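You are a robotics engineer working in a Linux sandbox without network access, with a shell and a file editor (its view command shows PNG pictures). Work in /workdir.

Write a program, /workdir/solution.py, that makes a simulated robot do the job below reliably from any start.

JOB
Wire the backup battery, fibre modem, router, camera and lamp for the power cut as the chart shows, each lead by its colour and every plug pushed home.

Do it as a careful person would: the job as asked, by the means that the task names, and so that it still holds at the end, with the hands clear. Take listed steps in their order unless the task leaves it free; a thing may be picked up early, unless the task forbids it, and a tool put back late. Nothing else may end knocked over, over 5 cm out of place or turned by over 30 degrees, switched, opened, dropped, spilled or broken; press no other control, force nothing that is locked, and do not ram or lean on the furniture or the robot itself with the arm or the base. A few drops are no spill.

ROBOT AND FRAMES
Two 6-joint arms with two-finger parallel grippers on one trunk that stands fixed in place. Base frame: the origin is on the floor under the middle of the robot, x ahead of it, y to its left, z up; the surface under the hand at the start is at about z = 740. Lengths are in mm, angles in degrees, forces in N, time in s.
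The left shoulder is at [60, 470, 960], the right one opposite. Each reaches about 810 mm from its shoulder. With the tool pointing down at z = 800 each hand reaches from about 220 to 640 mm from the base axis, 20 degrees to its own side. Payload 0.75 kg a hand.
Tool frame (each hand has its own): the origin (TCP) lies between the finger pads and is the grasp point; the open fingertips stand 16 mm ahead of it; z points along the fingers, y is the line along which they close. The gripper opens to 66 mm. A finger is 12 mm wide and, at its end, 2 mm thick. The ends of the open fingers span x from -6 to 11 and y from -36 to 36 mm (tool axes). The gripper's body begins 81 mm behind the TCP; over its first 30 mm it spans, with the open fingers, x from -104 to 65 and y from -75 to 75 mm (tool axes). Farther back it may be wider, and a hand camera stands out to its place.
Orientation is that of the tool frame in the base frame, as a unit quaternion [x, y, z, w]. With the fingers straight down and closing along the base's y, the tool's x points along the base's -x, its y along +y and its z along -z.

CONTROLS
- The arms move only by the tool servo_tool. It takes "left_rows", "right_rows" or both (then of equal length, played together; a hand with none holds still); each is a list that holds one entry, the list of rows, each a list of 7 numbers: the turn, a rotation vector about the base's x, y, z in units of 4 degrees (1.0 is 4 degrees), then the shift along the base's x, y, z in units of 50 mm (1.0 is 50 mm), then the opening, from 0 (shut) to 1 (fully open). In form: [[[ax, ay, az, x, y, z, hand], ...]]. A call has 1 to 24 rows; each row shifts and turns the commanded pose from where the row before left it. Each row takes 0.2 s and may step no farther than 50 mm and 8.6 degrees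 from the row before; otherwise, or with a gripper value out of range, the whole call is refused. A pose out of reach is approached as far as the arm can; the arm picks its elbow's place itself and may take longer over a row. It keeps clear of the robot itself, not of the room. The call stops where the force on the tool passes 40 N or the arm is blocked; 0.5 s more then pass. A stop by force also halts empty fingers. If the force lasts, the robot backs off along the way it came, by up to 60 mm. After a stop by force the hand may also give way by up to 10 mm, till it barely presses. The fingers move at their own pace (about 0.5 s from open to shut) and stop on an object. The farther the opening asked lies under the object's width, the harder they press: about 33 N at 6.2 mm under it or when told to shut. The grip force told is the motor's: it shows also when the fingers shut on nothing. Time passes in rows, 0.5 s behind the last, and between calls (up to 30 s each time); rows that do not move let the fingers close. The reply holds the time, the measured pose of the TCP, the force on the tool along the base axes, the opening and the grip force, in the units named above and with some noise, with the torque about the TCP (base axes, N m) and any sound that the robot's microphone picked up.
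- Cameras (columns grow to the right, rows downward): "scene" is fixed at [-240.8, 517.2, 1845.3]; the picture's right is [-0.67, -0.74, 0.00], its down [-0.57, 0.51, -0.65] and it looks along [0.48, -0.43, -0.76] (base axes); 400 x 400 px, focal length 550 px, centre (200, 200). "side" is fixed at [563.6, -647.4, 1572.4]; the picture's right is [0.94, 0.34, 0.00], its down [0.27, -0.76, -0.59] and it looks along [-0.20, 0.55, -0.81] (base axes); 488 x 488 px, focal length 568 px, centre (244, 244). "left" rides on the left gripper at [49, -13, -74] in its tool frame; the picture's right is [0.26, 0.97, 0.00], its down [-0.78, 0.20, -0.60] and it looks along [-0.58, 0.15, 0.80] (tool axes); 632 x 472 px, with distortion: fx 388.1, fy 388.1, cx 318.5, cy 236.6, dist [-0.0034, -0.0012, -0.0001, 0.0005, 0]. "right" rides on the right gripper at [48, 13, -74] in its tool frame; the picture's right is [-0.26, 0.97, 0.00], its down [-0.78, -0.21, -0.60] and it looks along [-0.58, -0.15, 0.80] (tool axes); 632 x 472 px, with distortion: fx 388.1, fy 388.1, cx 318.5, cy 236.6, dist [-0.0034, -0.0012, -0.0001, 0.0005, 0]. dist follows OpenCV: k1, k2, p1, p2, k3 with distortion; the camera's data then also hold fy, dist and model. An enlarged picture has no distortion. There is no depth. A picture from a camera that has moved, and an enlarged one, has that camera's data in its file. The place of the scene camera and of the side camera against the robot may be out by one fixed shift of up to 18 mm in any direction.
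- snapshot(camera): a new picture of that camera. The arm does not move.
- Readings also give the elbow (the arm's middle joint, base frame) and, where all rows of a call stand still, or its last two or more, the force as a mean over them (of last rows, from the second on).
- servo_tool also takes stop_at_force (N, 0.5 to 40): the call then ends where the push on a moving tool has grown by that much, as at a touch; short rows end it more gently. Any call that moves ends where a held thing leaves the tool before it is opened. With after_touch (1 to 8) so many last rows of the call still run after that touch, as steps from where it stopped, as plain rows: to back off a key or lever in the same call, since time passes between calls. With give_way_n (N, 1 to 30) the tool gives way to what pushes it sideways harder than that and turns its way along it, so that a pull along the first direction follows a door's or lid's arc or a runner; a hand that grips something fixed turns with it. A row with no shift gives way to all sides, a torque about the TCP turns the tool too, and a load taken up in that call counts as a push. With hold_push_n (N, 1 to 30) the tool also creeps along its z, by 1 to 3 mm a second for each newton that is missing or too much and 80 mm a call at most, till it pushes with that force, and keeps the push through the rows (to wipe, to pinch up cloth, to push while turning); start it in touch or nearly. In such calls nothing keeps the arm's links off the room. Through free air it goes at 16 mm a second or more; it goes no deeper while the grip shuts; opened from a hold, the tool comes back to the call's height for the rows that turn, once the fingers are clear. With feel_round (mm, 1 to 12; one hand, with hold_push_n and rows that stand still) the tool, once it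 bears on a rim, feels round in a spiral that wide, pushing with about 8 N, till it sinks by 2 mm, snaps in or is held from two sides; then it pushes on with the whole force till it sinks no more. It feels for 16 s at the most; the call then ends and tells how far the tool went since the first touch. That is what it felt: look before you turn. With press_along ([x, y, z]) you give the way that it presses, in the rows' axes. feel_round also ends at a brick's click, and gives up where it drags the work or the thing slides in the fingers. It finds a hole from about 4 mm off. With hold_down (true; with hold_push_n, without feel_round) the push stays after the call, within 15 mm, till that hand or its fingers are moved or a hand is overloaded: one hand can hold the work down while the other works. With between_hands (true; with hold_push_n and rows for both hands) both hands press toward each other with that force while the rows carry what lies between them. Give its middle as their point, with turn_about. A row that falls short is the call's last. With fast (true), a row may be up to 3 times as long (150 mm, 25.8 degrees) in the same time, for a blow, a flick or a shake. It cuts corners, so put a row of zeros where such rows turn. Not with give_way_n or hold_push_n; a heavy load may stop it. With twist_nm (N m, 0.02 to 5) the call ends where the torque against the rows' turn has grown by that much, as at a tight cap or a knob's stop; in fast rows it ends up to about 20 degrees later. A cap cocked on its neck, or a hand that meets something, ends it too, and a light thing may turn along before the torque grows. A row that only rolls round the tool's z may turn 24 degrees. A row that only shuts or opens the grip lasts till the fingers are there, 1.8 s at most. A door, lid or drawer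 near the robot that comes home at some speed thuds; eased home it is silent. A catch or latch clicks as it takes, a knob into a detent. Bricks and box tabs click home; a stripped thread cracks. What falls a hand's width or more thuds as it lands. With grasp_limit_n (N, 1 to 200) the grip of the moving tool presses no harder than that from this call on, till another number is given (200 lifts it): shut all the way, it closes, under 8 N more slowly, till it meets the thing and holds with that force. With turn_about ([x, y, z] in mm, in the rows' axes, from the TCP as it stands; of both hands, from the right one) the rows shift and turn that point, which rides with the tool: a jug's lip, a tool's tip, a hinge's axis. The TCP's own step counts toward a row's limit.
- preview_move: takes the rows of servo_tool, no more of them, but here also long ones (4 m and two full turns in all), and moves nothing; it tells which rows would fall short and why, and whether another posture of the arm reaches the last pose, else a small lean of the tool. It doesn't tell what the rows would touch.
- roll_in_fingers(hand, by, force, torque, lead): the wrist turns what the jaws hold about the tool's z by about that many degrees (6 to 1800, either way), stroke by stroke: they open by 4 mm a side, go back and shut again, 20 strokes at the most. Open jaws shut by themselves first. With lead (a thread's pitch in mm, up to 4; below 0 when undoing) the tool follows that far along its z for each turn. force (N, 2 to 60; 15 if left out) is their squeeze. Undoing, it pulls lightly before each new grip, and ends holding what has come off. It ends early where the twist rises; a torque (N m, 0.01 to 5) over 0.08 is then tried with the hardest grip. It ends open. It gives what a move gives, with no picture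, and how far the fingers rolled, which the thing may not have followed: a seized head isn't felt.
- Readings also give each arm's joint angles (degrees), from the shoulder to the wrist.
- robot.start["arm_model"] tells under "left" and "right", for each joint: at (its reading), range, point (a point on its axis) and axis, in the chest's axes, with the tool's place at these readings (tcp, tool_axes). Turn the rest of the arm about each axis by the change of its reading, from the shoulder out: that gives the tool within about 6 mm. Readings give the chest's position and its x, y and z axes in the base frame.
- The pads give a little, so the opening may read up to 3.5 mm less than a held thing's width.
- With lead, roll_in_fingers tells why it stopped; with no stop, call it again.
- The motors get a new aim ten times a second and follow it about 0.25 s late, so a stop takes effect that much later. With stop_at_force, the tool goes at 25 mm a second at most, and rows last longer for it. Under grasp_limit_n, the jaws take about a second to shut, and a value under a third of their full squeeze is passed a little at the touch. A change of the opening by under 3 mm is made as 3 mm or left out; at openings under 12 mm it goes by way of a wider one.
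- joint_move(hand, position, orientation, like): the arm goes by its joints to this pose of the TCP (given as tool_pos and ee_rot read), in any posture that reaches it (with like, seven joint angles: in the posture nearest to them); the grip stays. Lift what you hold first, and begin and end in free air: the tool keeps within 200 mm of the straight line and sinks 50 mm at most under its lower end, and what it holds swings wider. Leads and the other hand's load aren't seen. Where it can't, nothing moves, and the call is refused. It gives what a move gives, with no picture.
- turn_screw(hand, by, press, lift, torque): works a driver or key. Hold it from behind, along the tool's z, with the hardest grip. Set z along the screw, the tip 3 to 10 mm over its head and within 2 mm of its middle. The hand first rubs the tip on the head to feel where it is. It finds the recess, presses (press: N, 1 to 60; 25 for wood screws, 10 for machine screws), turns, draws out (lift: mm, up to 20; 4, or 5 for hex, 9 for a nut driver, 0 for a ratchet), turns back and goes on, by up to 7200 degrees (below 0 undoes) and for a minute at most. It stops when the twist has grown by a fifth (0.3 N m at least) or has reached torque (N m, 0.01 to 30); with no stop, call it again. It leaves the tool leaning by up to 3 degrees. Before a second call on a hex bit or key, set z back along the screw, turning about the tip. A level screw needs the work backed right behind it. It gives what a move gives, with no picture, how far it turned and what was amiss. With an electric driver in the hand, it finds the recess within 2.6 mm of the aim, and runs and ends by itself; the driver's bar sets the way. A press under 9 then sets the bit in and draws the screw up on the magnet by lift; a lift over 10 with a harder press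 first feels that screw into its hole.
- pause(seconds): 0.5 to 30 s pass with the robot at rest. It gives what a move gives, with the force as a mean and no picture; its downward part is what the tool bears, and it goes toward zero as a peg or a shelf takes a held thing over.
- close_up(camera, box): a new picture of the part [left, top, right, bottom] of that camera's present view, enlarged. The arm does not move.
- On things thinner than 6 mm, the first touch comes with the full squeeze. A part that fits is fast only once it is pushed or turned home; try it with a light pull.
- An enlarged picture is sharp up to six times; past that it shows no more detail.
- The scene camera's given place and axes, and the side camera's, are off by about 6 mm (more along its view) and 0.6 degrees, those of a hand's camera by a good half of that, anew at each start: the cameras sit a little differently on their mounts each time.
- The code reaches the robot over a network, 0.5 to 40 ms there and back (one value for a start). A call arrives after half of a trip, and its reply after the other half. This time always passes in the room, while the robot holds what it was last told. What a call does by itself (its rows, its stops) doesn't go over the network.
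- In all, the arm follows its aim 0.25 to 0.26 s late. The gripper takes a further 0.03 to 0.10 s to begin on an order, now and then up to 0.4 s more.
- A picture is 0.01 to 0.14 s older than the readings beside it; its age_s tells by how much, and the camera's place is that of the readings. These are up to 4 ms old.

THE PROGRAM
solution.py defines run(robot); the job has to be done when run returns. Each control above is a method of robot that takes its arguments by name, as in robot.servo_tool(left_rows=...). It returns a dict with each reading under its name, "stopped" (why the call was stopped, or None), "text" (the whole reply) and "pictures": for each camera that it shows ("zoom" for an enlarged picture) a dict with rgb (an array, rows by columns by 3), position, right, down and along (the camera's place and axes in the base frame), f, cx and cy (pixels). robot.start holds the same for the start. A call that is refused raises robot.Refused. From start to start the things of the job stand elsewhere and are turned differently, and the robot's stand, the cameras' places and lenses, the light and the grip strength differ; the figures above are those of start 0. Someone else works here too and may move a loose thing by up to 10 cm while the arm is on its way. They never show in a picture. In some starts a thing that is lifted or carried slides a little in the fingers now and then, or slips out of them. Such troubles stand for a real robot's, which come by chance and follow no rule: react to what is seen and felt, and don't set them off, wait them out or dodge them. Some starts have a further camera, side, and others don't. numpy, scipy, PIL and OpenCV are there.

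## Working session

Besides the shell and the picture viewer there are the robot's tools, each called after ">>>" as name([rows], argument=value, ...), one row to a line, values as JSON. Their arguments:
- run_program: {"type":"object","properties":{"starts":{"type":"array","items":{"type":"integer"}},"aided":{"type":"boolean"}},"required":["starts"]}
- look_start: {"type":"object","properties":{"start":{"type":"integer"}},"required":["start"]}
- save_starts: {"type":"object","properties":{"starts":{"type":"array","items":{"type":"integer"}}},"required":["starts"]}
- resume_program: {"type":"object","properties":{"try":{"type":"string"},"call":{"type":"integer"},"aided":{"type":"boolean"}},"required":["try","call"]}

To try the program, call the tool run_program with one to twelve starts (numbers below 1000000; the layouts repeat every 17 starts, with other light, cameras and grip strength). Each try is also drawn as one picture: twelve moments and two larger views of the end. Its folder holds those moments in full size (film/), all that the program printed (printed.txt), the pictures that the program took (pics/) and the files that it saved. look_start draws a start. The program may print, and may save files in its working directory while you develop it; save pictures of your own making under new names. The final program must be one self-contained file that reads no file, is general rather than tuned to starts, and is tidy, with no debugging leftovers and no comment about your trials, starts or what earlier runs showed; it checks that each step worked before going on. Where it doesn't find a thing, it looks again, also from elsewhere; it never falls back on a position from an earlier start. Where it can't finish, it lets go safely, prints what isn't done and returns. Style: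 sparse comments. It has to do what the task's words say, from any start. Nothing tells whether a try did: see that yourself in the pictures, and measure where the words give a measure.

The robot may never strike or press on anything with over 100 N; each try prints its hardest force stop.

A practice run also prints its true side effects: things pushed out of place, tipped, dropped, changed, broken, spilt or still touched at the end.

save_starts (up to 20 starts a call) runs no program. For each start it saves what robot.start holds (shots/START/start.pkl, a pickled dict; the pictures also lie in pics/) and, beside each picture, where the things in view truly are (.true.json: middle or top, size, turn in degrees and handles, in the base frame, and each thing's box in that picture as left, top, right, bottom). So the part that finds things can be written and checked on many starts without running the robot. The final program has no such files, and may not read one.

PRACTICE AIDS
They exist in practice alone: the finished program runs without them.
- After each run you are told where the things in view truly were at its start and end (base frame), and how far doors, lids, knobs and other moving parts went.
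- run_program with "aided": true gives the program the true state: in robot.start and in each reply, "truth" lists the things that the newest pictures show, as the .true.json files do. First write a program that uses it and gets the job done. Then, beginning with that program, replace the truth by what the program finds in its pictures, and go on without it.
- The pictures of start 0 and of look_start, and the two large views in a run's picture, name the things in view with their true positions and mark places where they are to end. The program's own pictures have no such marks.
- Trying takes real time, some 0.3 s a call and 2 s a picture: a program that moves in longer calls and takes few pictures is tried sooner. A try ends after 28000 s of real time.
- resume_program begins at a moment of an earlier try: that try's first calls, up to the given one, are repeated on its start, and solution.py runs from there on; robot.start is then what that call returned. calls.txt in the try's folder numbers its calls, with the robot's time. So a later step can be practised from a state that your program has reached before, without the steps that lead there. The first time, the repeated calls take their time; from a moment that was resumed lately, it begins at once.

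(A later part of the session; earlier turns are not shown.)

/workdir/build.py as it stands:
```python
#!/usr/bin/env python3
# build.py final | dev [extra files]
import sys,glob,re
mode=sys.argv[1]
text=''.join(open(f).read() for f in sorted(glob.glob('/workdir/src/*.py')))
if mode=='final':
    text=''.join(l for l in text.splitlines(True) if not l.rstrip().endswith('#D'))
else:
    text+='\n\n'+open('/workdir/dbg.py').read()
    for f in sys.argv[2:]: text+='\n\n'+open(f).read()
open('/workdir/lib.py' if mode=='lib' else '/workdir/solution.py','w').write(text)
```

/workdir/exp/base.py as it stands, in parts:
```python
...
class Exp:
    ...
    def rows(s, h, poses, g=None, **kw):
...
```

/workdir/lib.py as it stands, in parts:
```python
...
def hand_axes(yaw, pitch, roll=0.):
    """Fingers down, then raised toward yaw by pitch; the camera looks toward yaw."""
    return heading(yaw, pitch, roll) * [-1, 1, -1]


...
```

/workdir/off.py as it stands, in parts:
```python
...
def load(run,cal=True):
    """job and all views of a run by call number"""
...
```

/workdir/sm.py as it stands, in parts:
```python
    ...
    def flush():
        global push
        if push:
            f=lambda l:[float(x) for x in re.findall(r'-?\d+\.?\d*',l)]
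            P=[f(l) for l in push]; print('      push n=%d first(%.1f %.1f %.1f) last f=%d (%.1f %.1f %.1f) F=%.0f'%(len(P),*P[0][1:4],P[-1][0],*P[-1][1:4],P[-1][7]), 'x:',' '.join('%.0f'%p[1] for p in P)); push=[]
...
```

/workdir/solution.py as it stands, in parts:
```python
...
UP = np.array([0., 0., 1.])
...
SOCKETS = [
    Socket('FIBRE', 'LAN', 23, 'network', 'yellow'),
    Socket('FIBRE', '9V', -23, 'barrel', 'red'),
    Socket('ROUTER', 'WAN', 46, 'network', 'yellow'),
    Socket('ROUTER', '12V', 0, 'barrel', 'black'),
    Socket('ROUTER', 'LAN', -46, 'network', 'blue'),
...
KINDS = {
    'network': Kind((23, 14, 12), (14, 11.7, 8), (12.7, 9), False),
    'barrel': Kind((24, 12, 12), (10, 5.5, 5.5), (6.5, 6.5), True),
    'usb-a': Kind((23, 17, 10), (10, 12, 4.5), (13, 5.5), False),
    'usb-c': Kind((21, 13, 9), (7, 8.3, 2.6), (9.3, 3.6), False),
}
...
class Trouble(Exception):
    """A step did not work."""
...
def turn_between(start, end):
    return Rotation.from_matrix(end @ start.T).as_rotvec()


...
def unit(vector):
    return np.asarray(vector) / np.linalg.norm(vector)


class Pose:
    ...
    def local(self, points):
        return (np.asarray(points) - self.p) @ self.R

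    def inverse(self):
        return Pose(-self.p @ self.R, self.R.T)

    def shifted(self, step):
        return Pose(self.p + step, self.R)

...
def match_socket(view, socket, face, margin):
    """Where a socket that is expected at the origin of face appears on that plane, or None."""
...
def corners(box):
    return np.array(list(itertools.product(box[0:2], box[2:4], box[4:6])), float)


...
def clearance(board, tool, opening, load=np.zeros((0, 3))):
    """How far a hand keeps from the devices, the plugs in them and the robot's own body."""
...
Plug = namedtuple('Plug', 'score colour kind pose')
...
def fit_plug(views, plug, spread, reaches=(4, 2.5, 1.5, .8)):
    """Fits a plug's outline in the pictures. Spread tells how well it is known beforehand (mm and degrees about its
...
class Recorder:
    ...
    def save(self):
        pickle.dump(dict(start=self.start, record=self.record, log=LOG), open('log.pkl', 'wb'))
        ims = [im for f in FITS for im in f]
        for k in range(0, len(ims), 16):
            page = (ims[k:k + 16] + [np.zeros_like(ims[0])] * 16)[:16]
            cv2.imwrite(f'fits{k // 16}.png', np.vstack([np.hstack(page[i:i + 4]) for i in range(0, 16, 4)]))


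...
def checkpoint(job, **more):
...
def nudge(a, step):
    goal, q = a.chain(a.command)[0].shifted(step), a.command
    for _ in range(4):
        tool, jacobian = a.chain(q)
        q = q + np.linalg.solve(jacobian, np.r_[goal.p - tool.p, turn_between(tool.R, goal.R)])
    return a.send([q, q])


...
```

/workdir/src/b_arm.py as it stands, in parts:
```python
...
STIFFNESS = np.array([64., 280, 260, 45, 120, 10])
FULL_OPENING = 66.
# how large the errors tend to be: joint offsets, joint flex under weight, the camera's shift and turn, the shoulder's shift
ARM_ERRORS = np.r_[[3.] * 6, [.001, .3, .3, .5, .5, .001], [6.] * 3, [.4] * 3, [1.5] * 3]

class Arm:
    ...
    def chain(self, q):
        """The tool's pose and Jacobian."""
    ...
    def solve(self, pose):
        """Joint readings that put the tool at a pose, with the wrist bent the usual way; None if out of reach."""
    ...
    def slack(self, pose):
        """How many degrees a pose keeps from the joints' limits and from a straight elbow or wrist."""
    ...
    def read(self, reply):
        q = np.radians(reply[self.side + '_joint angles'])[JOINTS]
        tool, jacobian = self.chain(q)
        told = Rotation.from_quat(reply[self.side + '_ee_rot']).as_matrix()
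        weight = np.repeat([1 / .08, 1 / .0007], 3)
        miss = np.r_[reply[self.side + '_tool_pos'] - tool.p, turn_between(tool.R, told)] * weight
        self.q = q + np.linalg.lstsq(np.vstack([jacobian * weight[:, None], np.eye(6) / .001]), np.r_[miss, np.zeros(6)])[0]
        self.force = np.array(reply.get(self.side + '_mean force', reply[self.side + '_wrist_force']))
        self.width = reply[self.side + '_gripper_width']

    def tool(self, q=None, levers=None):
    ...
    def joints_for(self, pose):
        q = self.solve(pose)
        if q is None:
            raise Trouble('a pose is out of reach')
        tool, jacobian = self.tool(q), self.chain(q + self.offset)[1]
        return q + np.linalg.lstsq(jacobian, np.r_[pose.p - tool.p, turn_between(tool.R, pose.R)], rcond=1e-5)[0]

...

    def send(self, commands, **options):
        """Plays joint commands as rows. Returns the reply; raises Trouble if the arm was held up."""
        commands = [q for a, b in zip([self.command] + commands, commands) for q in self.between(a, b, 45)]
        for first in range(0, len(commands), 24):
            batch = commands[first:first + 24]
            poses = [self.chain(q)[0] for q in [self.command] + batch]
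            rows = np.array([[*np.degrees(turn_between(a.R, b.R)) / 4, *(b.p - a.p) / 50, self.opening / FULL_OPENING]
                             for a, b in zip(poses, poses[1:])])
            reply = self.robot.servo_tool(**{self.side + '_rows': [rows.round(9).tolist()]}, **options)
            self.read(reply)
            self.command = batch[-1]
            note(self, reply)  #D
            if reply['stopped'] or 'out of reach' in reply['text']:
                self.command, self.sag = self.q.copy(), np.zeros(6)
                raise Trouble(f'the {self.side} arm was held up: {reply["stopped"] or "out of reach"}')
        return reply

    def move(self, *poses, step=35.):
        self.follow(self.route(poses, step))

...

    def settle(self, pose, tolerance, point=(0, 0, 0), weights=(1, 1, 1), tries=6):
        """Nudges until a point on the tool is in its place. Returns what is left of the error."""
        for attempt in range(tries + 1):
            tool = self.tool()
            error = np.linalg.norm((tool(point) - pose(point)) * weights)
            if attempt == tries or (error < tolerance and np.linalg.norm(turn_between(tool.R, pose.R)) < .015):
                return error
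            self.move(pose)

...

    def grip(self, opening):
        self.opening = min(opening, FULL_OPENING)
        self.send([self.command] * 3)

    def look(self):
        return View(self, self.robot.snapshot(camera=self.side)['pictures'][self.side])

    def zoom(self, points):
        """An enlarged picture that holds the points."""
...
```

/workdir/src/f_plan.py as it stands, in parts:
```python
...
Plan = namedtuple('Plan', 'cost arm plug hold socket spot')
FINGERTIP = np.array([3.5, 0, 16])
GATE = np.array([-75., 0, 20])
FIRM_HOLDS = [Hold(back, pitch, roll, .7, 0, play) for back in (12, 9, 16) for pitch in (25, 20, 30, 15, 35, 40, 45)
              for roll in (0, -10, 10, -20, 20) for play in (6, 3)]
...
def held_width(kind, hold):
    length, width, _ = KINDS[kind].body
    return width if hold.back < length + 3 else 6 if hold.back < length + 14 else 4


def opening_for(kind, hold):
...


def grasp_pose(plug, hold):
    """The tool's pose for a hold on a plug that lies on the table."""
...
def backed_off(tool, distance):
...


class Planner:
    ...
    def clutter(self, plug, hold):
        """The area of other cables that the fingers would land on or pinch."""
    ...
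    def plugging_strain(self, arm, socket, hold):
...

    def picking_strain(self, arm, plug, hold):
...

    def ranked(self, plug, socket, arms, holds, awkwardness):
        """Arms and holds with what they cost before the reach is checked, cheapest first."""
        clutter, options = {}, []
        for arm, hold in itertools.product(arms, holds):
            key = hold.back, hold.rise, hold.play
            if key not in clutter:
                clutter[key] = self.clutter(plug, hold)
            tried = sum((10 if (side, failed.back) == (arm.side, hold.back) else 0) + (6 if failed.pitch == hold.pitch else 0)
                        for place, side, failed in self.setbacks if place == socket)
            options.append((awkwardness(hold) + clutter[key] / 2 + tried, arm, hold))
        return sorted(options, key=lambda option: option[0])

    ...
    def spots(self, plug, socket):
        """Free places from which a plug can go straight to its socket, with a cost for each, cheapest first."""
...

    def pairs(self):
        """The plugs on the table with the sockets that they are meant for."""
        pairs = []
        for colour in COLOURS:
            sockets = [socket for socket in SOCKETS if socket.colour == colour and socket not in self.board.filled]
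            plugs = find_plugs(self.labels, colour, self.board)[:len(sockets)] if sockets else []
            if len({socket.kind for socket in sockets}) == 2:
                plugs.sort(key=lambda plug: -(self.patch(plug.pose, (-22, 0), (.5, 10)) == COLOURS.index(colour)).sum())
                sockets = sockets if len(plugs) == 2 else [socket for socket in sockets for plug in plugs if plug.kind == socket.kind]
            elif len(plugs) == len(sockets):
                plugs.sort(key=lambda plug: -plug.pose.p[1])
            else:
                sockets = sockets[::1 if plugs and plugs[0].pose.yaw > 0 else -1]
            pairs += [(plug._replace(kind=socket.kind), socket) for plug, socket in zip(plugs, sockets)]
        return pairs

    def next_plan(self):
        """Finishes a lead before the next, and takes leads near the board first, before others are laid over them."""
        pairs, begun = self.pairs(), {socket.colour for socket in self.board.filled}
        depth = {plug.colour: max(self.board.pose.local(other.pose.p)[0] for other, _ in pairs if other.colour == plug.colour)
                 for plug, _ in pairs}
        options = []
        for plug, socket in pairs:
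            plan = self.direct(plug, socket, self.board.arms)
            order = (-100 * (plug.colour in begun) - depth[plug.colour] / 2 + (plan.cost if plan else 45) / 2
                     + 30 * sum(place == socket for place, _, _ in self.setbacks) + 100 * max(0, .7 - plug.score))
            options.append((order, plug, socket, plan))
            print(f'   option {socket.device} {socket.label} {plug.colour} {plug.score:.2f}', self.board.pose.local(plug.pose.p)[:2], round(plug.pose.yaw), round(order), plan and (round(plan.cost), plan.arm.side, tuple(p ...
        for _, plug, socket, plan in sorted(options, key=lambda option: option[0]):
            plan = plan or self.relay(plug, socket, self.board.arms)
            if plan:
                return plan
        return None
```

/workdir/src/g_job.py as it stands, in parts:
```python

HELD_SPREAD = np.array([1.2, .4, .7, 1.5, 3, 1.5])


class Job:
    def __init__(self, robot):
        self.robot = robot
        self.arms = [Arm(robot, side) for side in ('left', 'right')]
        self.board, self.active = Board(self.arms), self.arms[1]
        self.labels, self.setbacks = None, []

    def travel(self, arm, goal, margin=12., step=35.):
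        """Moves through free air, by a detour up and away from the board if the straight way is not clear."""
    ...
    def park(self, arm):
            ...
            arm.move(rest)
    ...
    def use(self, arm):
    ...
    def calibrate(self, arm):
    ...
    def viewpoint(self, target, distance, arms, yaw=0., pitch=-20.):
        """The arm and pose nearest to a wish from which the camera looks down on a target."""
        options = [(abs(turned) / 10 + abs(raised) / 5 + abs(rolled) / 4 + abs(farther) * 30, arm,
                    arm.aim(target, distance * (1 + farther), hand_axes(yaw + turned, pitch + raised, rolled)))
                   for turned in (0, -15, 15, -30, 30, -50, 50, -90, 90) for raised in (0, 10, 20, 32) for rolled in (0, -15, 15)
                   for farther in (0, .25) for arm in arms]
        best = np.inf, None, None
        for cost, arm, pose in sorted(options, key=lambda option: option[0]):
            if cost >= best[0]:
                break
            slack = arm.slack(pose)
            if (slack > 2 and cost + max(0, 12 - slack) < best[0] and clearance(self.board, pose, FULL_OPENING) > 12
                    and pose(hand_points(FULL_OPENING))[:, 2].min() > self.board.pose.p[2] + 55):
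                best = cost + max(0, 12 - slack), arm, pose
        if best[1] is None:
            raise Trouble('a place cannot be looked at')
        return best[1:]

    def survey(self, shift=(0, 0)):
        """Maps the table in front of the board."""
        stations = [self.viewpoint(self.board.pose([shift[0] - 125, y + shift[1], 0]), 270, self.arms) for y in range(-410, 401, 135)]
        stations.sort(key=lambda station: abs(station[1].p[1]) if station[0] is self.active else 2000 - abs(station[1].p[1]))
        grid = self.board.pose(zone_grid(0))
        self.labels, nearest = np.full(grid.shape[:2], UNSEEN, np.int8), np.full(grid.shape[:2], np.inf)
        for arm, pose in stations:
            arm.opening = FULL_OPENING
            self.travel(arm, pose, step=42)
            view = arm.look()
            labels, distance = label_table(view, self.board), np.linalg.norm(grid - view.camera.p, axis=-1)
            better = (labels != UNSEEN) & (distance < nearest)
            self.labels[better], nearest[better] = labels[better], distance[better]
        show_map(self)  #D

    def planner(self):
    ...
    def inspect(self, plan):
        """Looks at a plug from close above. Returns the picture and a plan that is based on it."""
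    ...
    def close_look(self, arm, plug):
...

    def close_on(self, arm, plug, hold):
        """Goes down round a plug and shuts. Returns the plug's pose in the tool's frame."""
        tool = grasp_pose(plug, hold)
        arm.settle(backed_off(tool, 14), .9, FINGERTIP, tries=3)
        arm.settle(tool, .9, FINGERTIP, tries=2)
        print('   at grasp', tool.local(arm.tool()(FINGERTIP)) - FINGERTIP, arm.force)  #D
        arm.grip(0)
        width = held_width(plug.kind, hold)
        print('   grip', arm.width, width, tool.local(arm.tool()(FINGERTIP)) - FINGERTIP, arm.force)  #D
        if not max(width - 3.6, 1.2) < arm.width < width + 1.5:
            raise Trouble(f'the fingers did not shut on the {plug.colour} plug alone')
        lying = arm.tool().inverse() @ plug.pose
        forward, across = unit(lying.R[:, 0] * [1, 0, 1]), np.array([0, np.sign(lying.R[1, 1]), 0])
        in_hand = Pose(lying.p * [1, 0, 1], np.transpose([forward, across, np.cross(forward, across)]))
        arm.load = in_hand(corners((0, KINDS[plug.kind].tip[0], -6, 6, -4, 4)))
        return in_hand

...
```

```bash
cd /workdir && cp -r src src_old1 && python3 - <<'EOF'
import re
p='/workdir/src/b_arm.py'; s=open(p).read()
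a=s.index('    def settle(self'); b=s.index('    def grip(self')
s=s[:a]+'''    def nudge(self, step):
        """Shifts the command without turning it; the arm follows turns only in coarse steps."""
        goal, q = self.chain(self.command)[0].shifted(step), self.command
        for _ in range(4):
            tool, jacobian = self.chain(q)
            q = q + np.linalg.solve(jacobian, np.r_[goal.p - tool.p, turn_between(tool.R, goal.R)])
        self.send([q, q])

    def glide(self, point, target, direction, distances):
        """Steers a point on the tool along a line, stopping at these distances from a target. Returns how far off the line it ends."""
        for distance in distances:
            error = target - self.tool()(point)
            ahead = error @ direction
            self.nudge(direction * np.clip(ahead - distance, .3, 2.2 + .6 * max(distance, 0)) + .7 * (error - ahead * direction))
        return np.linalg.norm(np.cross(target - self.tool()(point), direction))

    def bend(self, point, direction, force, capped=True):
        """How far to command the joints beyond their place to press along a direction through a point on the tool.
        What the soft first joint cannot give is made up by a slight side load."""
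        tool, jacobian = self.chain(self.q + self.offset)
        levers = jacobian[:3].T + np.cross(jacobian[3:].T, tool.R @ point)
        straight, sideways = (levers @ way / 1000 / STIFFNESS for way in (direction * force, np.cross(UP, direction)))
        most = MOST_LAG / max(np.linalg.norm(levers[0]), 610) if capped else np.inf
        return straight - sideways * (straight[0] - np.clip(straight[0], -most, most)) / sideways[0]

'''+s[b:]
s=s.replace("FULL_OPENING = 66.\n","FULL_OPENING = 66.\nMOST_LAG = 68.\n")
s=s.replace("        self.width = reply[self.side + '_gripper_width']\n","        self.width, self.heard_snap = reply[self.side + '_gripper_width'], 'snap' in reply.get('text', '')\n")
s=s.replace("np.array(reply.get(self.side + '_mean force', reply[self.side + '_wrist_force']))","np.array(reply[self.side + '_wrist_force'])")
s=s.replace('''    def send(self, commands, **options):
        """Plays joint commands as rows. Returns the reply; raises Trouble if the arm was held up."""''','''    def send(self, commands):
        """Plays joint commands as rows; raises Trouble if the arm was held up."""''')
s=s.replace('''            reply = self.robot.servo_tool(**{self.side + '_rows': [rows.round(9).tolist()]}, **options)
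''','''            reply = self.robot.servo_tool(**{self.side + '_rows': [rows.round(9).tolist()]})
''')
s=s.replace("self.command, self.sag = self.q.copy(), np.zeros(6)\n                raise","self.command = self.q + self.sag\n                raise")
s=s.replace('''or "out of reach"}')
        return reply
''','''or "out of reach"}')
''')
open(p,'w').write(s)

p='/workdir/src/f_plan.py'; s=open(p).read()
s=s.replace('''    def pairs(self):''','''    def aside(self, plan):
        """A plan to lay down a held plug that did not get into its socket."""
        return plan._replace(spot=next((spot for _, spot in self.spots(plan.plug, plan.socket)
                                        if self.picking_strain(plan.arm, plan.plug._replace(pose=spot), plan.hold) < 8), plan.plug.pose))

    def regrip(self, plug, socket):
        """A plan to take hold of a plug that stands out of its socket."""
        options = [Plan(self.plugging_strain(arm, socket, hold) + abs(hold.pitch - 25) / 3 + self.penalty(socket, arm, hold),
                        arm, plug, hold, socket, None)
                   for arm in self.board.arms for hold in FIRM_HOLDS if (hold.back, hold.roll, hold.play) == (12, 0, 6)]
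        return min(options, key=lambda plan: plan.cost)

    def pairs(self):''')
s=s.replace('''    def ranked(self''','''    def penalty(self, socket, arm, hold):
        """A cost for doing again what has failed before."""
        return sum(10 * ((failed.arm, failed.hold.back) == (arm, hold.back)) + 6 * (failed.hold.pitch == hold.pitch)
                   for failed in self.setbacks if failed.socket == socket)

    def ranked(self''')
s=s.replace('''            tried = sum((10 if (side, failed.back) == (arm.side, hold.back) else 0) + (6 if failed.pitch == hold.pitch else 0)
                        for place, side, failed in self.setbacks if place == socket)
            options.append((awkwardness(hold) + clutter[key] / 2 + tried, arm, hold))''','''            options.append((awkwardness(hold) + clutter[key] / 2 + self.penalty(socket, arm, hold), arm, hold))''')
s=s.replace("sum(place == socket for place, _, _ in self.setbacks)","sum(failed.socket == socket for failed in self.setbacks)")
open(p,'w').write(s)

p='/workdir/src/g_job.py'; s=open(p).read()
s=s.replace('''HELD_SPREAD = np.array([1.2, .4, .7, 1.5, 3, 1.5])
''','''HELD_SPREAD = np.array([1.2, .4, .7, 1.5, 3, 1.5])
SURVEY_SHIFTS = [(0, 0), (45, 65), (-60, -45), (20, -30), (-30, 30)]
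PUSH_FORCES = [1.5, 3, 5, 7, 9, *range(12, 35, 2)]
HOME_GAP = 1.5
''')
s=s.replace("        self.labels, self.setbacks = None, []\n","        self.labels, self.setbacks, self.unchecked = None, [], []\n        self.plan, self.engaged = None, False\n")
s=s.replace("def survey(self, shift=(0, 0)):","def survey(self, shift):")
a=s.index('    def close_on(self')
s=s[:a]+'''    def close_on(self, plan):
        """Goes down round a plug and shuts. Returns the plug's pose in the tool's frame."""
        arm, plug, tool = plan.arm, plan.plug, grasp_pose(plan.plug, plan.hold)
        self.engaged = True
        arm.move(backed_off(tool, 21))
        arm.glide(FINGERTIP, tool(FINGERTIP), tool.R[:, 2], (15, 10, 6, 3.5, 1.5, 0))
        print('   at grasp', tool.local(arm.tool()(FINGERTIP)) - FINGERTIP, np.degrees(turn_between(tool.R, arm.tool().R)))  #D
        arm.grip(0)
        width = held_width(plug.kind, plan.hold)
        print('   grip', arm.width, width)  #D
        if not max(width - 3.6, 1.2) < arm.width < width + 1.5:
            raise Trouble(f'the fingers did not shut on the {plug.colour} plug alone')
        lying = arm.tool().inverse() @ plug.pose
        forward, across = unit(lying.R[:, 0] * [1, 0, 1]), np.array([0, np.sign(lying.R[1, 1]), 0])
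        in_hand = Pose(lying.p * [1, 0, 1], np.transpose([forward, across, np.cross(forward, across)]))
        arm.load = in_hand(corners((0, KINDS[plug.kind].tip[0], -6, 6, -4, 4)))
        return in_hand

    def pick(self, plan, above):
        arm, plug, hold = plan.arm, plan.plug, plan.hold
        arm.opening = opening_for(plug.kind, hold)
        self.travel(arm, backed_off(grasp_pose(plug, hold), 30))
        plug = fit_plug([above, self.close_look(arm, plug)], plug, np.array([2, 2, 2, 4, 5, 4]))
        if plug.score < .2:
            raise Trouble(f'the {plug.colour} plug is not where it was')
        in_hand = self.close_on(plan._replace(plug=plug))
        print('   plug at', self.board.pose.local(plug.pose.p), 'in hand', in_hand.p)  #D
        raised = backed_off(arm.tool(), 30)
        arm.move(raised, raised.shifted(UP * 30), step=15)
        return in_hand

    def let_go(self, arm):
        arm.grip(max(arm.opening, arm.width + 14))
        arm.load, self.engaged, tool = np.zeros((0, 3)), False, arm.tool()
        for away in (backed_off(tool, 38), backed_off(tool, 25), tool.shifted(UP * 30)):
            if arm.slack(away) > 0:
                return arm.move(away, step=14)

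    def lay_down(self, plan):
        arm, tool = plan.arm, grasp_pose(plan.plug._replace(pose=plan.spot), plan.hold)
        self.travel(arm, backed_off(tool, 30).shifted(UP * 30), step=25)
        arm.move(backed_off(tool, 21), step=15)
        arm.glide(FINGERTIP, tool(FINGERTIP), tool.R[:, 2], (13, 7, 3, .5))
        self.let_go(arm)

    def free_hand(self):
        """After a failed step, lays down what is carried and takes the fingers clear."""
        arm = self.active
        depth, _, height = self.board.pose.local(arm.tool()(FINGERTIP))
        if self.engaged and len(arm.load) and arm.width > 1.2 and depth < -35 and height > 12:
            try:
                self.lay_down(self.planner().aside(self.plan))
            except Trouble as trouble:
                print(trouble)
        if self.engaged:
            self.let_go(arm)

    def line_up(self, plan, in_hand):
        """Brings a held plug before its socket and measures both. Returns the socket's pose and the plug's in the hand."""
        arm, mouth = plan.arm, self.board.mouth(plan.socket)
        gate = (mouth @ in_hand.inverse()).shifted(mouth.R @ (GATE - [0, 17 * arm.sign, 0]))
        self.travel(arm, gate, step=25)
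        held = plan.plug._replace(pose=arm.tool() @ in_hand)
        view = arm.zoom(np.vstack([held.pose(corners((-36, 10, -12, 12, -9, 9))), mouth(corners((0, 0, -14, 14, -10, 12)))]))
        held = fit_plug([view], held, HELD_SPREAD, (3, 2, 1.2, .8))
        in_hand = view.tool.inverse() @ held.pose
        if held.score < .2 or arm.width < 5 or clearance(self.board, mouth @ in_hand.inverse(), arm.width) < -1:
            raise Trouble(f'the {held.colour} plug has slipped')
        place = match_socket(view, plan.socket, mouth, 3)
        print('   socket', None if place is None else mouth.local(place), arm.width)  #D
        return mouth if place is None else Pose(place, mouth.R), in_hand

    def approach(self, plan, mouth, in_hand):
        """Steers a held plug's tip into the socket's mouth. Returns by how much the command leads the joints in free air."""
        arm, length, axis = plan.arm, KINDS[plan.socket.kind].tip[0], mouth.R[:, 0]
        tip, home = in_hand([length, 0, 0]), mouth @ in_hand.inverse()
        for _ in range(3):
            arm.move(home.shifted(-axis * (length + 45)), step=20)
            arm.move(home.shifted(-axis * (length + 22)), step=10)
            error = arm.glide(tip, mouth.p, axis, (15, 10, 7, 4.8, 3.2, 1.7))
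            print('   settled', error, mouth.local(arm.tool()(tip)), np.degrees(turn_between(home.R, arm.tool().R)))  #D
            if error < .9:
                break
        lead = arm.command - arm.q
        arm.glide(tip, mouth.p, axis, (0, -1.5, -3))
        return lead

    def push_home(self, plan, mouth, in_hand, lead):
        """Pushes harder and harder till the plug snaps in, then eases off. Tells whether it went all the way."""
        arm, length, axis = plan.arm, KINDS[plan.socket.kind].tip[0], mouth.R[:, 0]
        tip, home = in_hand([length, 0, 0]), mouth @ in_hand.inverse()

        def gap():
            return -mouth.local(arm.tool()(in_hand.p))[0]

        def press(force, ahead=1., capped=True):
            command = arm.joints_for(home.shifted(axis * (ahead - gap()))) + lead + arm.bend(tip, axis, force, capped)
            arm.send([(arm.command + command) / 2, command, command] if capped else [command, arm.command])
            print('   push', force, mouth.local(arm.tool()(tip)) - [length, 0, 0], np.degrees(turn_between(home.R, arm.tool().R)), arm.force, arm.width)  #D

        on_rim = False
        try:
            for force in PUSH_FORCES:
                press(force)
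                on_rim = force >= 12 and gap() > length - 1.2
                if arm.heard_snap or on_rim or gap() < -3 or np.linalg.norm(arm.force) > 35:
                    break
            if not (arm.heard_snap or on_rim or gap() < HOME_GAP):
                press(force + 12, capped=False)
        except Trouble as trouble:
            print(trouble)
        snapped = arm.heard_snap
        press(0, 0)
        return snapped or gap() < HOME_GAP

    def plug_in(self, plan, in_hand):
        for _ in range(2):
            mouth, in_hand = self.line_up(plan, in_hand)
            checkpoint(self, plan=plan, mouth=mouth, in_hand=in_hand)  #D
            self.unchecked += [plan.socket] * (plan.socket not in self.unchecked)
            if self.push_home(plan, mouth, in_hand, self.approach(plan, mouth, in_hand)):
                self.board.filled.add(plan.socket)
                return self.let_go(plan.arm)
            self.draw_back(plan.arm)
        raise Trouble(f'the {plan.plug.colour} plug does not go in')

    def draw_back(self, arm):
        arm.move(arm.tool().shifted(self.board.pose.R[:, 0] * -45), step=6)

    def reseat(self, plug, socket):
        """Takes hold of a plug that is only part way in and pushes it on."""
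        self.plan = plan = self.planner().regrip(plug, socket)
        arm = plan.arm
        self.use(arm)
        self.board.filled.discard(socket)
        arm.opening = opening_for(plug.kind, plan.hold)
        self.travel(arm, backed_off(grasp_pose(plug, plan.hold), 35))
        in_hand = self.close_on(plan)
        if not self.push_home(plan, self.board.mouth(socket), in_hand, arm.sag):
            self.draw_back(arm)
            return self.plug_in(plan, in_hand)
        self.board.filled.add(socket)
        self.let_go(arm)

    def plug_at(self, socket):
        """The plug in a socket as seen from above, or None if there is none."""
        mouth = self.board.mouth(socket)
        for yaw, pitch in ((0, -10), (30, 0), (-30, 0)):
            for arms in ([self.active], self.arms):
                station = self.viewpoint(mouth([-12, 0, 0]), 150, arms, yaw, pitch)
                if station:
                    break
            view = self.look_from(station, mouth(corners((-42, 12, -13, 13, -10, 10))))
            plug = fit_plug([view], Plug(0, socket.colour, socket.kind, mouth), np.array([6, .5, .4, 1, 1, 1]), (5, 3, 1.5, .8))
            if plug.score > .35:
                return plug
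        return None

    def check(self, socket):
        """Looks whether a socket's plug is home, and pushes it on if it stands out."""
        plug = self.plug_at(socket)
        print('   gap', plug and -self.board.mouth(socket).local(plug.pose.p)[0], socket.device, socket.label)  #D
        if plug and self.board.mouth(socket).local(plug.pose.p)[0] < -HOME_GAP:
            return self.reseat(plug, socket)
        (self.board.filled.add if plug else self.board.filled.discard)(socket)
        self.unchecked.remove(socket)

    def carry_out(self, plan):
        self.plan = plan
        above, plan = self.inspect(plan)
        self.plan = plan
        print('PLAN', self.robot.calls, plan.socket, round(plan.cost), plan.arm.side, tuple(plan.hold), plan.spot and self.board.pose.local(plan.spot.p))  #D
        in_hand = self.pick(plan, above)
        if plan.spot is None:
            return self.plug_in(plan, in_hand)
        self.lay_down(plan)

    def wire(self):
        """Works till every plug is home and has been looked at once more, or no more headway is made."""
        fruitless, rechecked = 0, False
        for _ in range(100):
            try:
                self.free_hand()
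                self.plan = None
                if self.unchecked:
                    self.check(self.unchecked[0])
                elif len(self.board.filled) == len(SOCKETS) or fruitless == 2:
                    if rechecked and fruitless != 2:
                        return
                    self.unchecked, rechecked, fruitless = SOCKETS[::self.active.sign], True, fruitless + (fruitless == 2)
                elif fruitless > len(SURVEY_SHIFTS):
                    return
                else:
                    self.survey(SURVEY_SHIFTS[fruitless % len(SURVEY_SHIFTS)])
                    checkpoint(self)  #D
                    plan = self.planner().next_plan()
                    fruitless, rechecked = 0 if plan else fruitless + 1, False
                    if plan:
                        self.carry_out(plan)
            except (Trouble, self.robot.Refused) as trouble:
                print('TROUBLE', self.robot.calls, end=' ')  #D
                print(trouble)
                self.setbacks += [self.plan] if self.plan else []

    def finish(self):
        for step in (self.free_hand, lambda: self.park(self.active)):
            try:
                step()
            except (Trouble, self.robot.Refused) as trouble:
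                print(trouble)
        for socket in SOCKETS:
            if socket not in self.board.filled or socket in self.unchecked:
                print(f'not done: the {socket.colour} plug for {socket.device} {socket.label}')


def run(robot):
    job = Job(robot)
    try:
        for arm in job.arms:
            job.calibrate(arm)
    except (Trouble, robot.Refused) as trouble:
        print(f'nothing is wired: {trouble}')
        return
    job.wire()
    job.finish()
'''
s=s.replace('''        if best[1] is None:
            raise Trouble('a place cannot be looked at')
        return best[1:]
''','''        return best[1:] if best[1] else None

    def look_from(self, station, points=None):
        """Takes a picture from a viewpoint, enlarged to the points if there are any."""
        if station is None:
            raise Trouble('a place cannot be looked at')
        arm, pose = station
        self.use(arm)
        arm.opening = FULL_OPENING
        self.travel(arm, pose, step=42)
        return arm.look() if points is None else arm.zoom(points)
''')
s=s.replace('''        stations.sort(key=lambda station: abs(station[1].p[1]) if station[0] is self.active else 2000 - abs(station[1].p[1]))
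''','''        stations = sorted(filter(None, stations), key=lambda station: abs(station[1].p[1]) if station[0] is self.active else 2000 - abs(station[1].p[1]))
''')
s=s.replace('''        for arm, pose in stations:
            arm.opening = FULL_OPENING
            self.travel(arm, pose, step=42)
            view = arm.look()
''','''        for station in stations:
            view = self.look_from(station)
''')
s=s.replace('''        arm.opening = FULL_OPENING
        self.travel(*self.viewpoint(plug.pose([-12, 0, 0]), 160, [arm], plug.pose.yaw + plan.hold.flip))
        view = arm.zoom(plug.pose(corners((-58, 32, -35, 35, 0, 0))))
''','''        station = self.viewpoint(plug.pose([-12, 0, 0]), 160, [arm], plug.pose.yaw + plan.hold.flip)
        view = self.look_from(station, plug.pose(corners((-58, 32, -35, 35, 0, 0))))
''')
open(p,'w').write(s)
EOF
cat > exp/full.py <<'EOF'
plain_run = run


def run(robot):
    import traceback
    robot = Recorder(robot); t = time.time()
    sys.stdout = open('dbg.txt', 'w', buffering=1)
    try:
        plain_run(robot)
    except Exception:
        print(traceback.format_exc())
    finally:
        print('time', time.time() - t, robot.calls); robot.save(); sys.stdout.flush()
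EOF
python3 - <<'EOF'
p='/workdir/src/g_job.py'; s=open(p).read()
s=s.replace("    job.wire()\n","    pickle.dump(dict(state=job.board.state, errors=[a.errors for a in job.arms]), open('cal.pkl', 'wb'))  #D\n    job.wire()\n")
open(p,'w').write(s)
EOF
./build.py dev exp/full.py && python3 -m pyflakes solution.py 2>&1 | head; python3 -c "import solution"; ls runs/011_start0 | head -20; grep -n "chart\|close_up" exp/r2.py exp/r1.py 2>/dev/null | head -5
```

```text
python3.13: No module named pyflakes
cal.pkl
cal0.pkl
calls.txt
dbg.txt
film
film.png
log.pkl
pics
printed.txt
solution.py
```

```bash
cd /workdir && python3 - <<'EOF'
p='/workdir/src/g_job.py'; s=open(p).read()
s=s.replace('''            for arms in ([self.active], self.arms):
                station = self.viewpoint(mouth([-12, 0, 0]), 150, arms, yaw, pitch)
                if station:
                    break
''','''            station = self.viewpoint(mouth([-12, 0, 0]), 150, self.arms, yaw, pitch)
''')
s=s.replace("abs(farther) * 30, arm,","farther * 30 + 2 * (arm is not self.active), arm,")
open(p,'w').write(s)
EOF
grep -n "close_up\|zoom(" runs/011_start0/solution.py | tail -5 | cut -c1-250; tail -32 runs/011_start0/solution.py | head -24 | cut -c1-220; ls shots
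```

```text
286:    def zoom(self, points):
293:        return self.view(self.robot.close_up(camera=self.side, box=box)['pictures']['zoom'])
652:                arm.zoom(job.board.pose([[150, -150, 130], [150, 150, 330], [150, 150, 130], [150, -150, 330]]))
            self.record.append((self.calls, name, kw, light))
            return reply
        return call

    def save(self):
        pickle.dump(dict(start=self.start, record=self.record, log=LOG), open('log.pkl', 'wb'))


def run(robot):
    robot = Recorder(robot); t = time.time()
    sys.stdout = open('dbg.txt', 'w')
    try:
        job = Job(robot)
        job.arms[1].move(job.rest_pose(job.arms[1]))
        for arm in job.arms:
            job.calibrate(arm)
            if arm.side == 'left':
                job.travel(arm, Pose([300, 130, 930], hand_axes(-10, 25))); arm.look()
                arm.zoom(job.board.pose([[150, -150, 130], [150, 150, 330], [150, 150, 130], [150, -150, 330]]))
            for y in ((400, 240, 80, -80) if arm.side == 'left' else (80, -80, -240, -400)):
                target = job.board.pose([-125, y, 0])
                if target[1] * arm.sign < -70: continue
                poses = [(min(arm.slack(p), 15) - abs(yaw) / 10 - abs(pitch + 20) / 5, p) for yaw in (0, -15, -30, -45) for pitch in (-20, -10, 0) for p in [arm.aim(target, 270, hand_axes(yaw * arm.sign, pitch))] if job.
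                score, p = max(poses, key=lambda s: s[0])
0
1
10
11
12
13
14
15
16
2
3
4
5
6
7
8
9
```

```bash
cd /workdir && cat >> exp/full.py <<'EOF'


plain_calibrate = Job.calibrate


def calibrate_and_chart(job, arm):
    plain_calibrate(job, arm)
    if arm.side == 'left':
        job.travel(arm, Pose([300, 130, 930], hand_axes(-10, 25)))
        cv2.imwrite('chart.png', arm.zoom(job.board.pose([[150, -150, 130], [150, 150, 330], [150, 150, 130], [150, -150, 330]])).rgb[..., ::-1])


Job.calibrate = calibrate_and_chart
EOF
./build.py dev exp/full.py
```

```text
(no output)
```

>>> run_program(starts=[9,10,11,12])

```text
start 9: the program ran to its end; ended at 1200 s after 850 calls; force stops 0; side effects: none; picture: runs/018_start9/film.png
truly, at the start (base frame, mm): yellow lead middle [480.0, 76.0, 744.0]; yellow plug middle [443.0, 257.0, 746.0], turned 8.0 degrees; yellow plug middle [518.0, -105.0, 746.0], turned -169.0 degrees; white lead middle [424.0, -137.0, 743.0]; white plug middle [422.0, 65.0, 745.0], turned 0.0 degrees; white plug middle [424.0, -336.0, 744.0], turned -180.0 degrees; black lead middle [490.0, 30.0, 743.0]; black plug middle [503.0, 231.0, 746.0], turned 1.0 degrees; black plug middle [468.0, -171.0, 746.0], turned -175.0 degrees; green lead middle [357.0, -31.0, 743.0]; green plug middle [357.0, 195.0, 745.0], turned -2.0 degrees; green plug middle [364.0, -255.0, 744.0], turned -179.0 degrees; red lead middle [356.0, 118.0, 743.0]; red plug middle [299.0, 359.0, 746.0], turned 11.0 degrees; red plug middle [406.0, -125.0, 746.0], turned -174.0 degrees; blue lead middle [309.0, -120.0, 743.0]
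truly, at the end (base frame, mm): yellow lead middle [468.0, 235.0, 773.0]; yellow plug middle [529.0, 348.0, 780.0], turned -88.0 degrees; yellow plug middle [529.0, 211.0, 780.0], turned -88.0 degrees; white lead middle [432.0, -145.0, 760.0]; white plug middle [527.0, -57.0, 780.0], turned -92.0 degrees; white plug middle [527.0, -234.0, 779.0], turned -88.0 degrees; black lead middle [476.0, 34.0, 775.0]; black plug middle [527.0, 164.0, 780.0], turned -88.0 degrees; black plug middle [527.0, -12.0, 780.0], turned -90.0 degrees; green lead middle [422.0, -212.0, 759.0]; green plug middle [527.0, -104.0, 781.0], turned -90.0 degrees; green plug middle [527.0, -328.0, 780.0], turned -90.0 degrees; red lead middle [415.0, 165.0, 758.0]; red plug middle [528.0, 302.0, 780.0], turned -90.0 degrees; red plug middle [528.0, 34.0, 780.0], turned -90.0 degrees; blue lead middle [410.0, -33.0, 758.0]

start 10: the program ran to its end; ended at 1801 s after 1283 calls; force stops 0; side effects: none; picture: runs/018_start10/film.png
truly, at the start (base frame, mm): yellow lead middle [472.0, 30.0, 743.0]; yellow plug middle [459.0, 215.0, 746.0], turned 4.0 degrees; yellow plug middle [482.0, -154.0, 746.0], turned -176.0 degrees; white lead middle [501.0, -273.0, 743.0]; white plug middle [507.0, -71.0, 745.0], turned -2.0 degrees; white plug middle [493.0, -473.0, 744.0], turned 178.0 degrees; black lead middle [426.0, -143.0, 743.0]; black plug middle [429.0, 61.0, 746.0], turned -2.0 degrees; black plug middle [420.0, -346.0, 746.0], turned 179.0 degrees; green lead middle [401.0, -245.0, 743.0]; green plug middle [390.0, -19.0, 745.0], turned 0.0 degrees; green plug middle [423.0, -469.0, 744.0], turned -172.0 degrees; red lead middle [366.0, -53.0, 743.0];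 red plug middle [403.0, 193.0, 746.0], turned -9.0 degrees; red plug middle [326.0, -298.0, 746.0], turned 171.0 degrees; blue lead middle [330.0, -96.0, 743.0]
truly, at the end (base frame, mm): yellow lead middle [437.0, 126.0, 761.0]; yellow plug middle [529.0, 198.0, 780.0], turned -90.0 degrees; yellow plug middle [529.0, 61.0, 780.0], turned -89.0 degrees; white lead middle [452.0, -260.0, 760.0]; white plug middle [527.0, -208.0, 780.0], turned -89.0 degrees; white plug middle [527.0, -383.0, 780.0], turned -90.0 degrees; black lead middle [441.0, -102.0, 760.0]; black plug middle [528.0, 15.0, 780.0], turned -89.0 degrees; black plug middle [528.0, -162.0, 780.0], turned -89.0 degrees; green lead middle [462.0, -309.0, 767.0]; green plug middle [527.0, -254.0, 780.0], turned -91.0 degrees; green plug middle [527.0, -478.0, 779.0], turned -90.0 degrees; red lead middle [415.0, 16.0, 757.0]; red plug middle [528.0, 152.0, 780.0], turned -90.0 degrees; red plug middle [527.0, -116.0, 779.0], turned -89.0 degrees; blue lead middle [412.0, -173.0, 757.0]

start 11: the program ran to its end; ended at 31 s after 13 calls; force stops 0; side effects: none; picture: runs/018_start11/film.png
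truly, at the start (base frame, mm): yellow lead middle [390.0, -30.0, 744.0]; yellow plug middle [392.0, 154.0, 746.0], turned -5.0 degrees; yellow plug middle [425.0, -210.0, 747.0], turned -160.0 degrees; white lead middle [403.0, -324.0, 743.0]; white plug middle [407.0, -122.0, 745.0], turned 1.0 degrees; white plug middle [396.0, -523.0, 744.0], turned 179.0 degrees; black lead middle [309.0, -91.0, 746.0]; black plug middle [345.0, 105.0, 746.0], turned -19.0 degrees; black plug middle [329.0, -291.0, 746.0], turned -168.0 degrees; green lead middle [305.0, -269.0, 743.0]; green plug middle [349.0, -47.0, 745.0], turned -14.0 degrees; green plug middle [267.0, -490.0, 744.0], turned 173.0 degrees; red lead middle [306.0, -36.0, 743.0]; red plug middle [261.0, 209.0, 746.0], turned 11.0 degrees; red plug middle [362.0, -278.0, 746.0], turned -169.0 degrees; blue lead middle [293.0, -126.0, 744.0]
truly, at the end (base frame, mm): yellow lead middle [390.0, -30.0, 744.0]; yellow plug middle [392.0, 154.0, 746.0], turned -5.0 degrees; yellow plug middle [425.0, -210.0, 747.0], turned -160.0 degrees; white lead middle [403.0, -324.0, 743.0]; white plug middle [407.0, -122.0, 745.0], turned 1.0 degrees; white plug middle [396.0, -523.0, 744.0], turned 179.0 degrees; black lead middle [309.0, -91.0, 746.0]; black plug middle [345.0, 105.0, 746.0], turned -19.0 degrees; black plug middle [329.0, -291.0, 746.0], turned -168.0 degrees; green lead middle [305.0, -269.0, 743.0]; green plug middle [349.0, -47.0, 745.0], turned -14.0 degrees; green plug middle [267.0, -490.0, 744.0], turned 173.0 degrees; red lead middle [306.0, -36.0, 743.0]; red plug middle [261.0, 209.0, 746.0], turned 11.0 degrees; red plug middle [362.0, -278.0, 746.0], turned -169.0 degrees; blue lead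 middle [293.0, -126.0, 744.0]

start 12: the program ran to its end; ended at 2102 s after 1432 calls; force stops 0; side effects: none; picture: runs/018_start12/film.png
truly, at the start (base frame, mm): yellow lead middle [490.0, 189.0, 743.0]; yellow plug middle [474.0, 373.0, 746.0], turned 5.0 degrees; yellow plug middle [504.0, 4.0, 746.0], turned -175.0 degrees; white lead middle [473.0, -22.0, 743.0]; white plug middle [445.0, 178.0, 745.0], turned 9.0 degrees; white plug middle [498.0, -220.0, 744.0], turned -172.0 degrees; black lead middle [439.0, 67.0, 747.0]; black plug middle [495.0, 262.0, 746.0], turned -15.0 degrees; black plug middle [382.0, -127.0, 746.0], turned 169.0 degrees; green lead middle [461.0, -105.0, 743.0]; green plug middle [443.0, 120.0, 745.0], turned 10.0 degrees; green plug middle [471.0, -329.0, 744.0], turned -176.0 degrees; red lead middle [436.0, 95.0, 745.0]; red plug middle [382.0, 337.0, 746.0], turned 11.0 degrees; red plug middle [475.0, -149.0, 746.0], turned 176.0 degrees; blue lead middle [302.0, -75.0, 743.0]
truly, at the end (base frame, mm): yellow lead middle [444.0, 263.0, 759.0]; yellow plug middle [529.0, 348.0, 780.0], turned -91.0 degrees; yellow plug middle [529.0, 210.0, 780.0], turned -88.0 degrees; white lead middle [432.0, -139.0, 761.0]; white plug middle [527.0, -58.0, 780.0], turned -91.0 degrees; white plug middle [527.0, -233.0, 780.0], turned -90.0 degrees; black lead middle [449.0, 39.0, 773.0]; black plug middle [528.0, 165.0, 780.0], turned 91.0 degrees; black plug middle [528.0, -12.0, 780.0], turned 91.0 degrees; green lead middle [423.0, -212.0, 758.0]; green plug middle [527.0, -104.0, 780.0], turned -90.0 degrees; green plug middle [527.0, -329.0, 780.0], turned -86.0 degrees; red lead middle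 [437.0, 127.0, 759.0]; red plug middle [527.0, 301.0, 780.0], turned -88.0 degrees; red plug middle [526.0, 34.0, 780.0], turned -89.0 degrees; blue lead middle [409.0, -35.0, 759.0]
```

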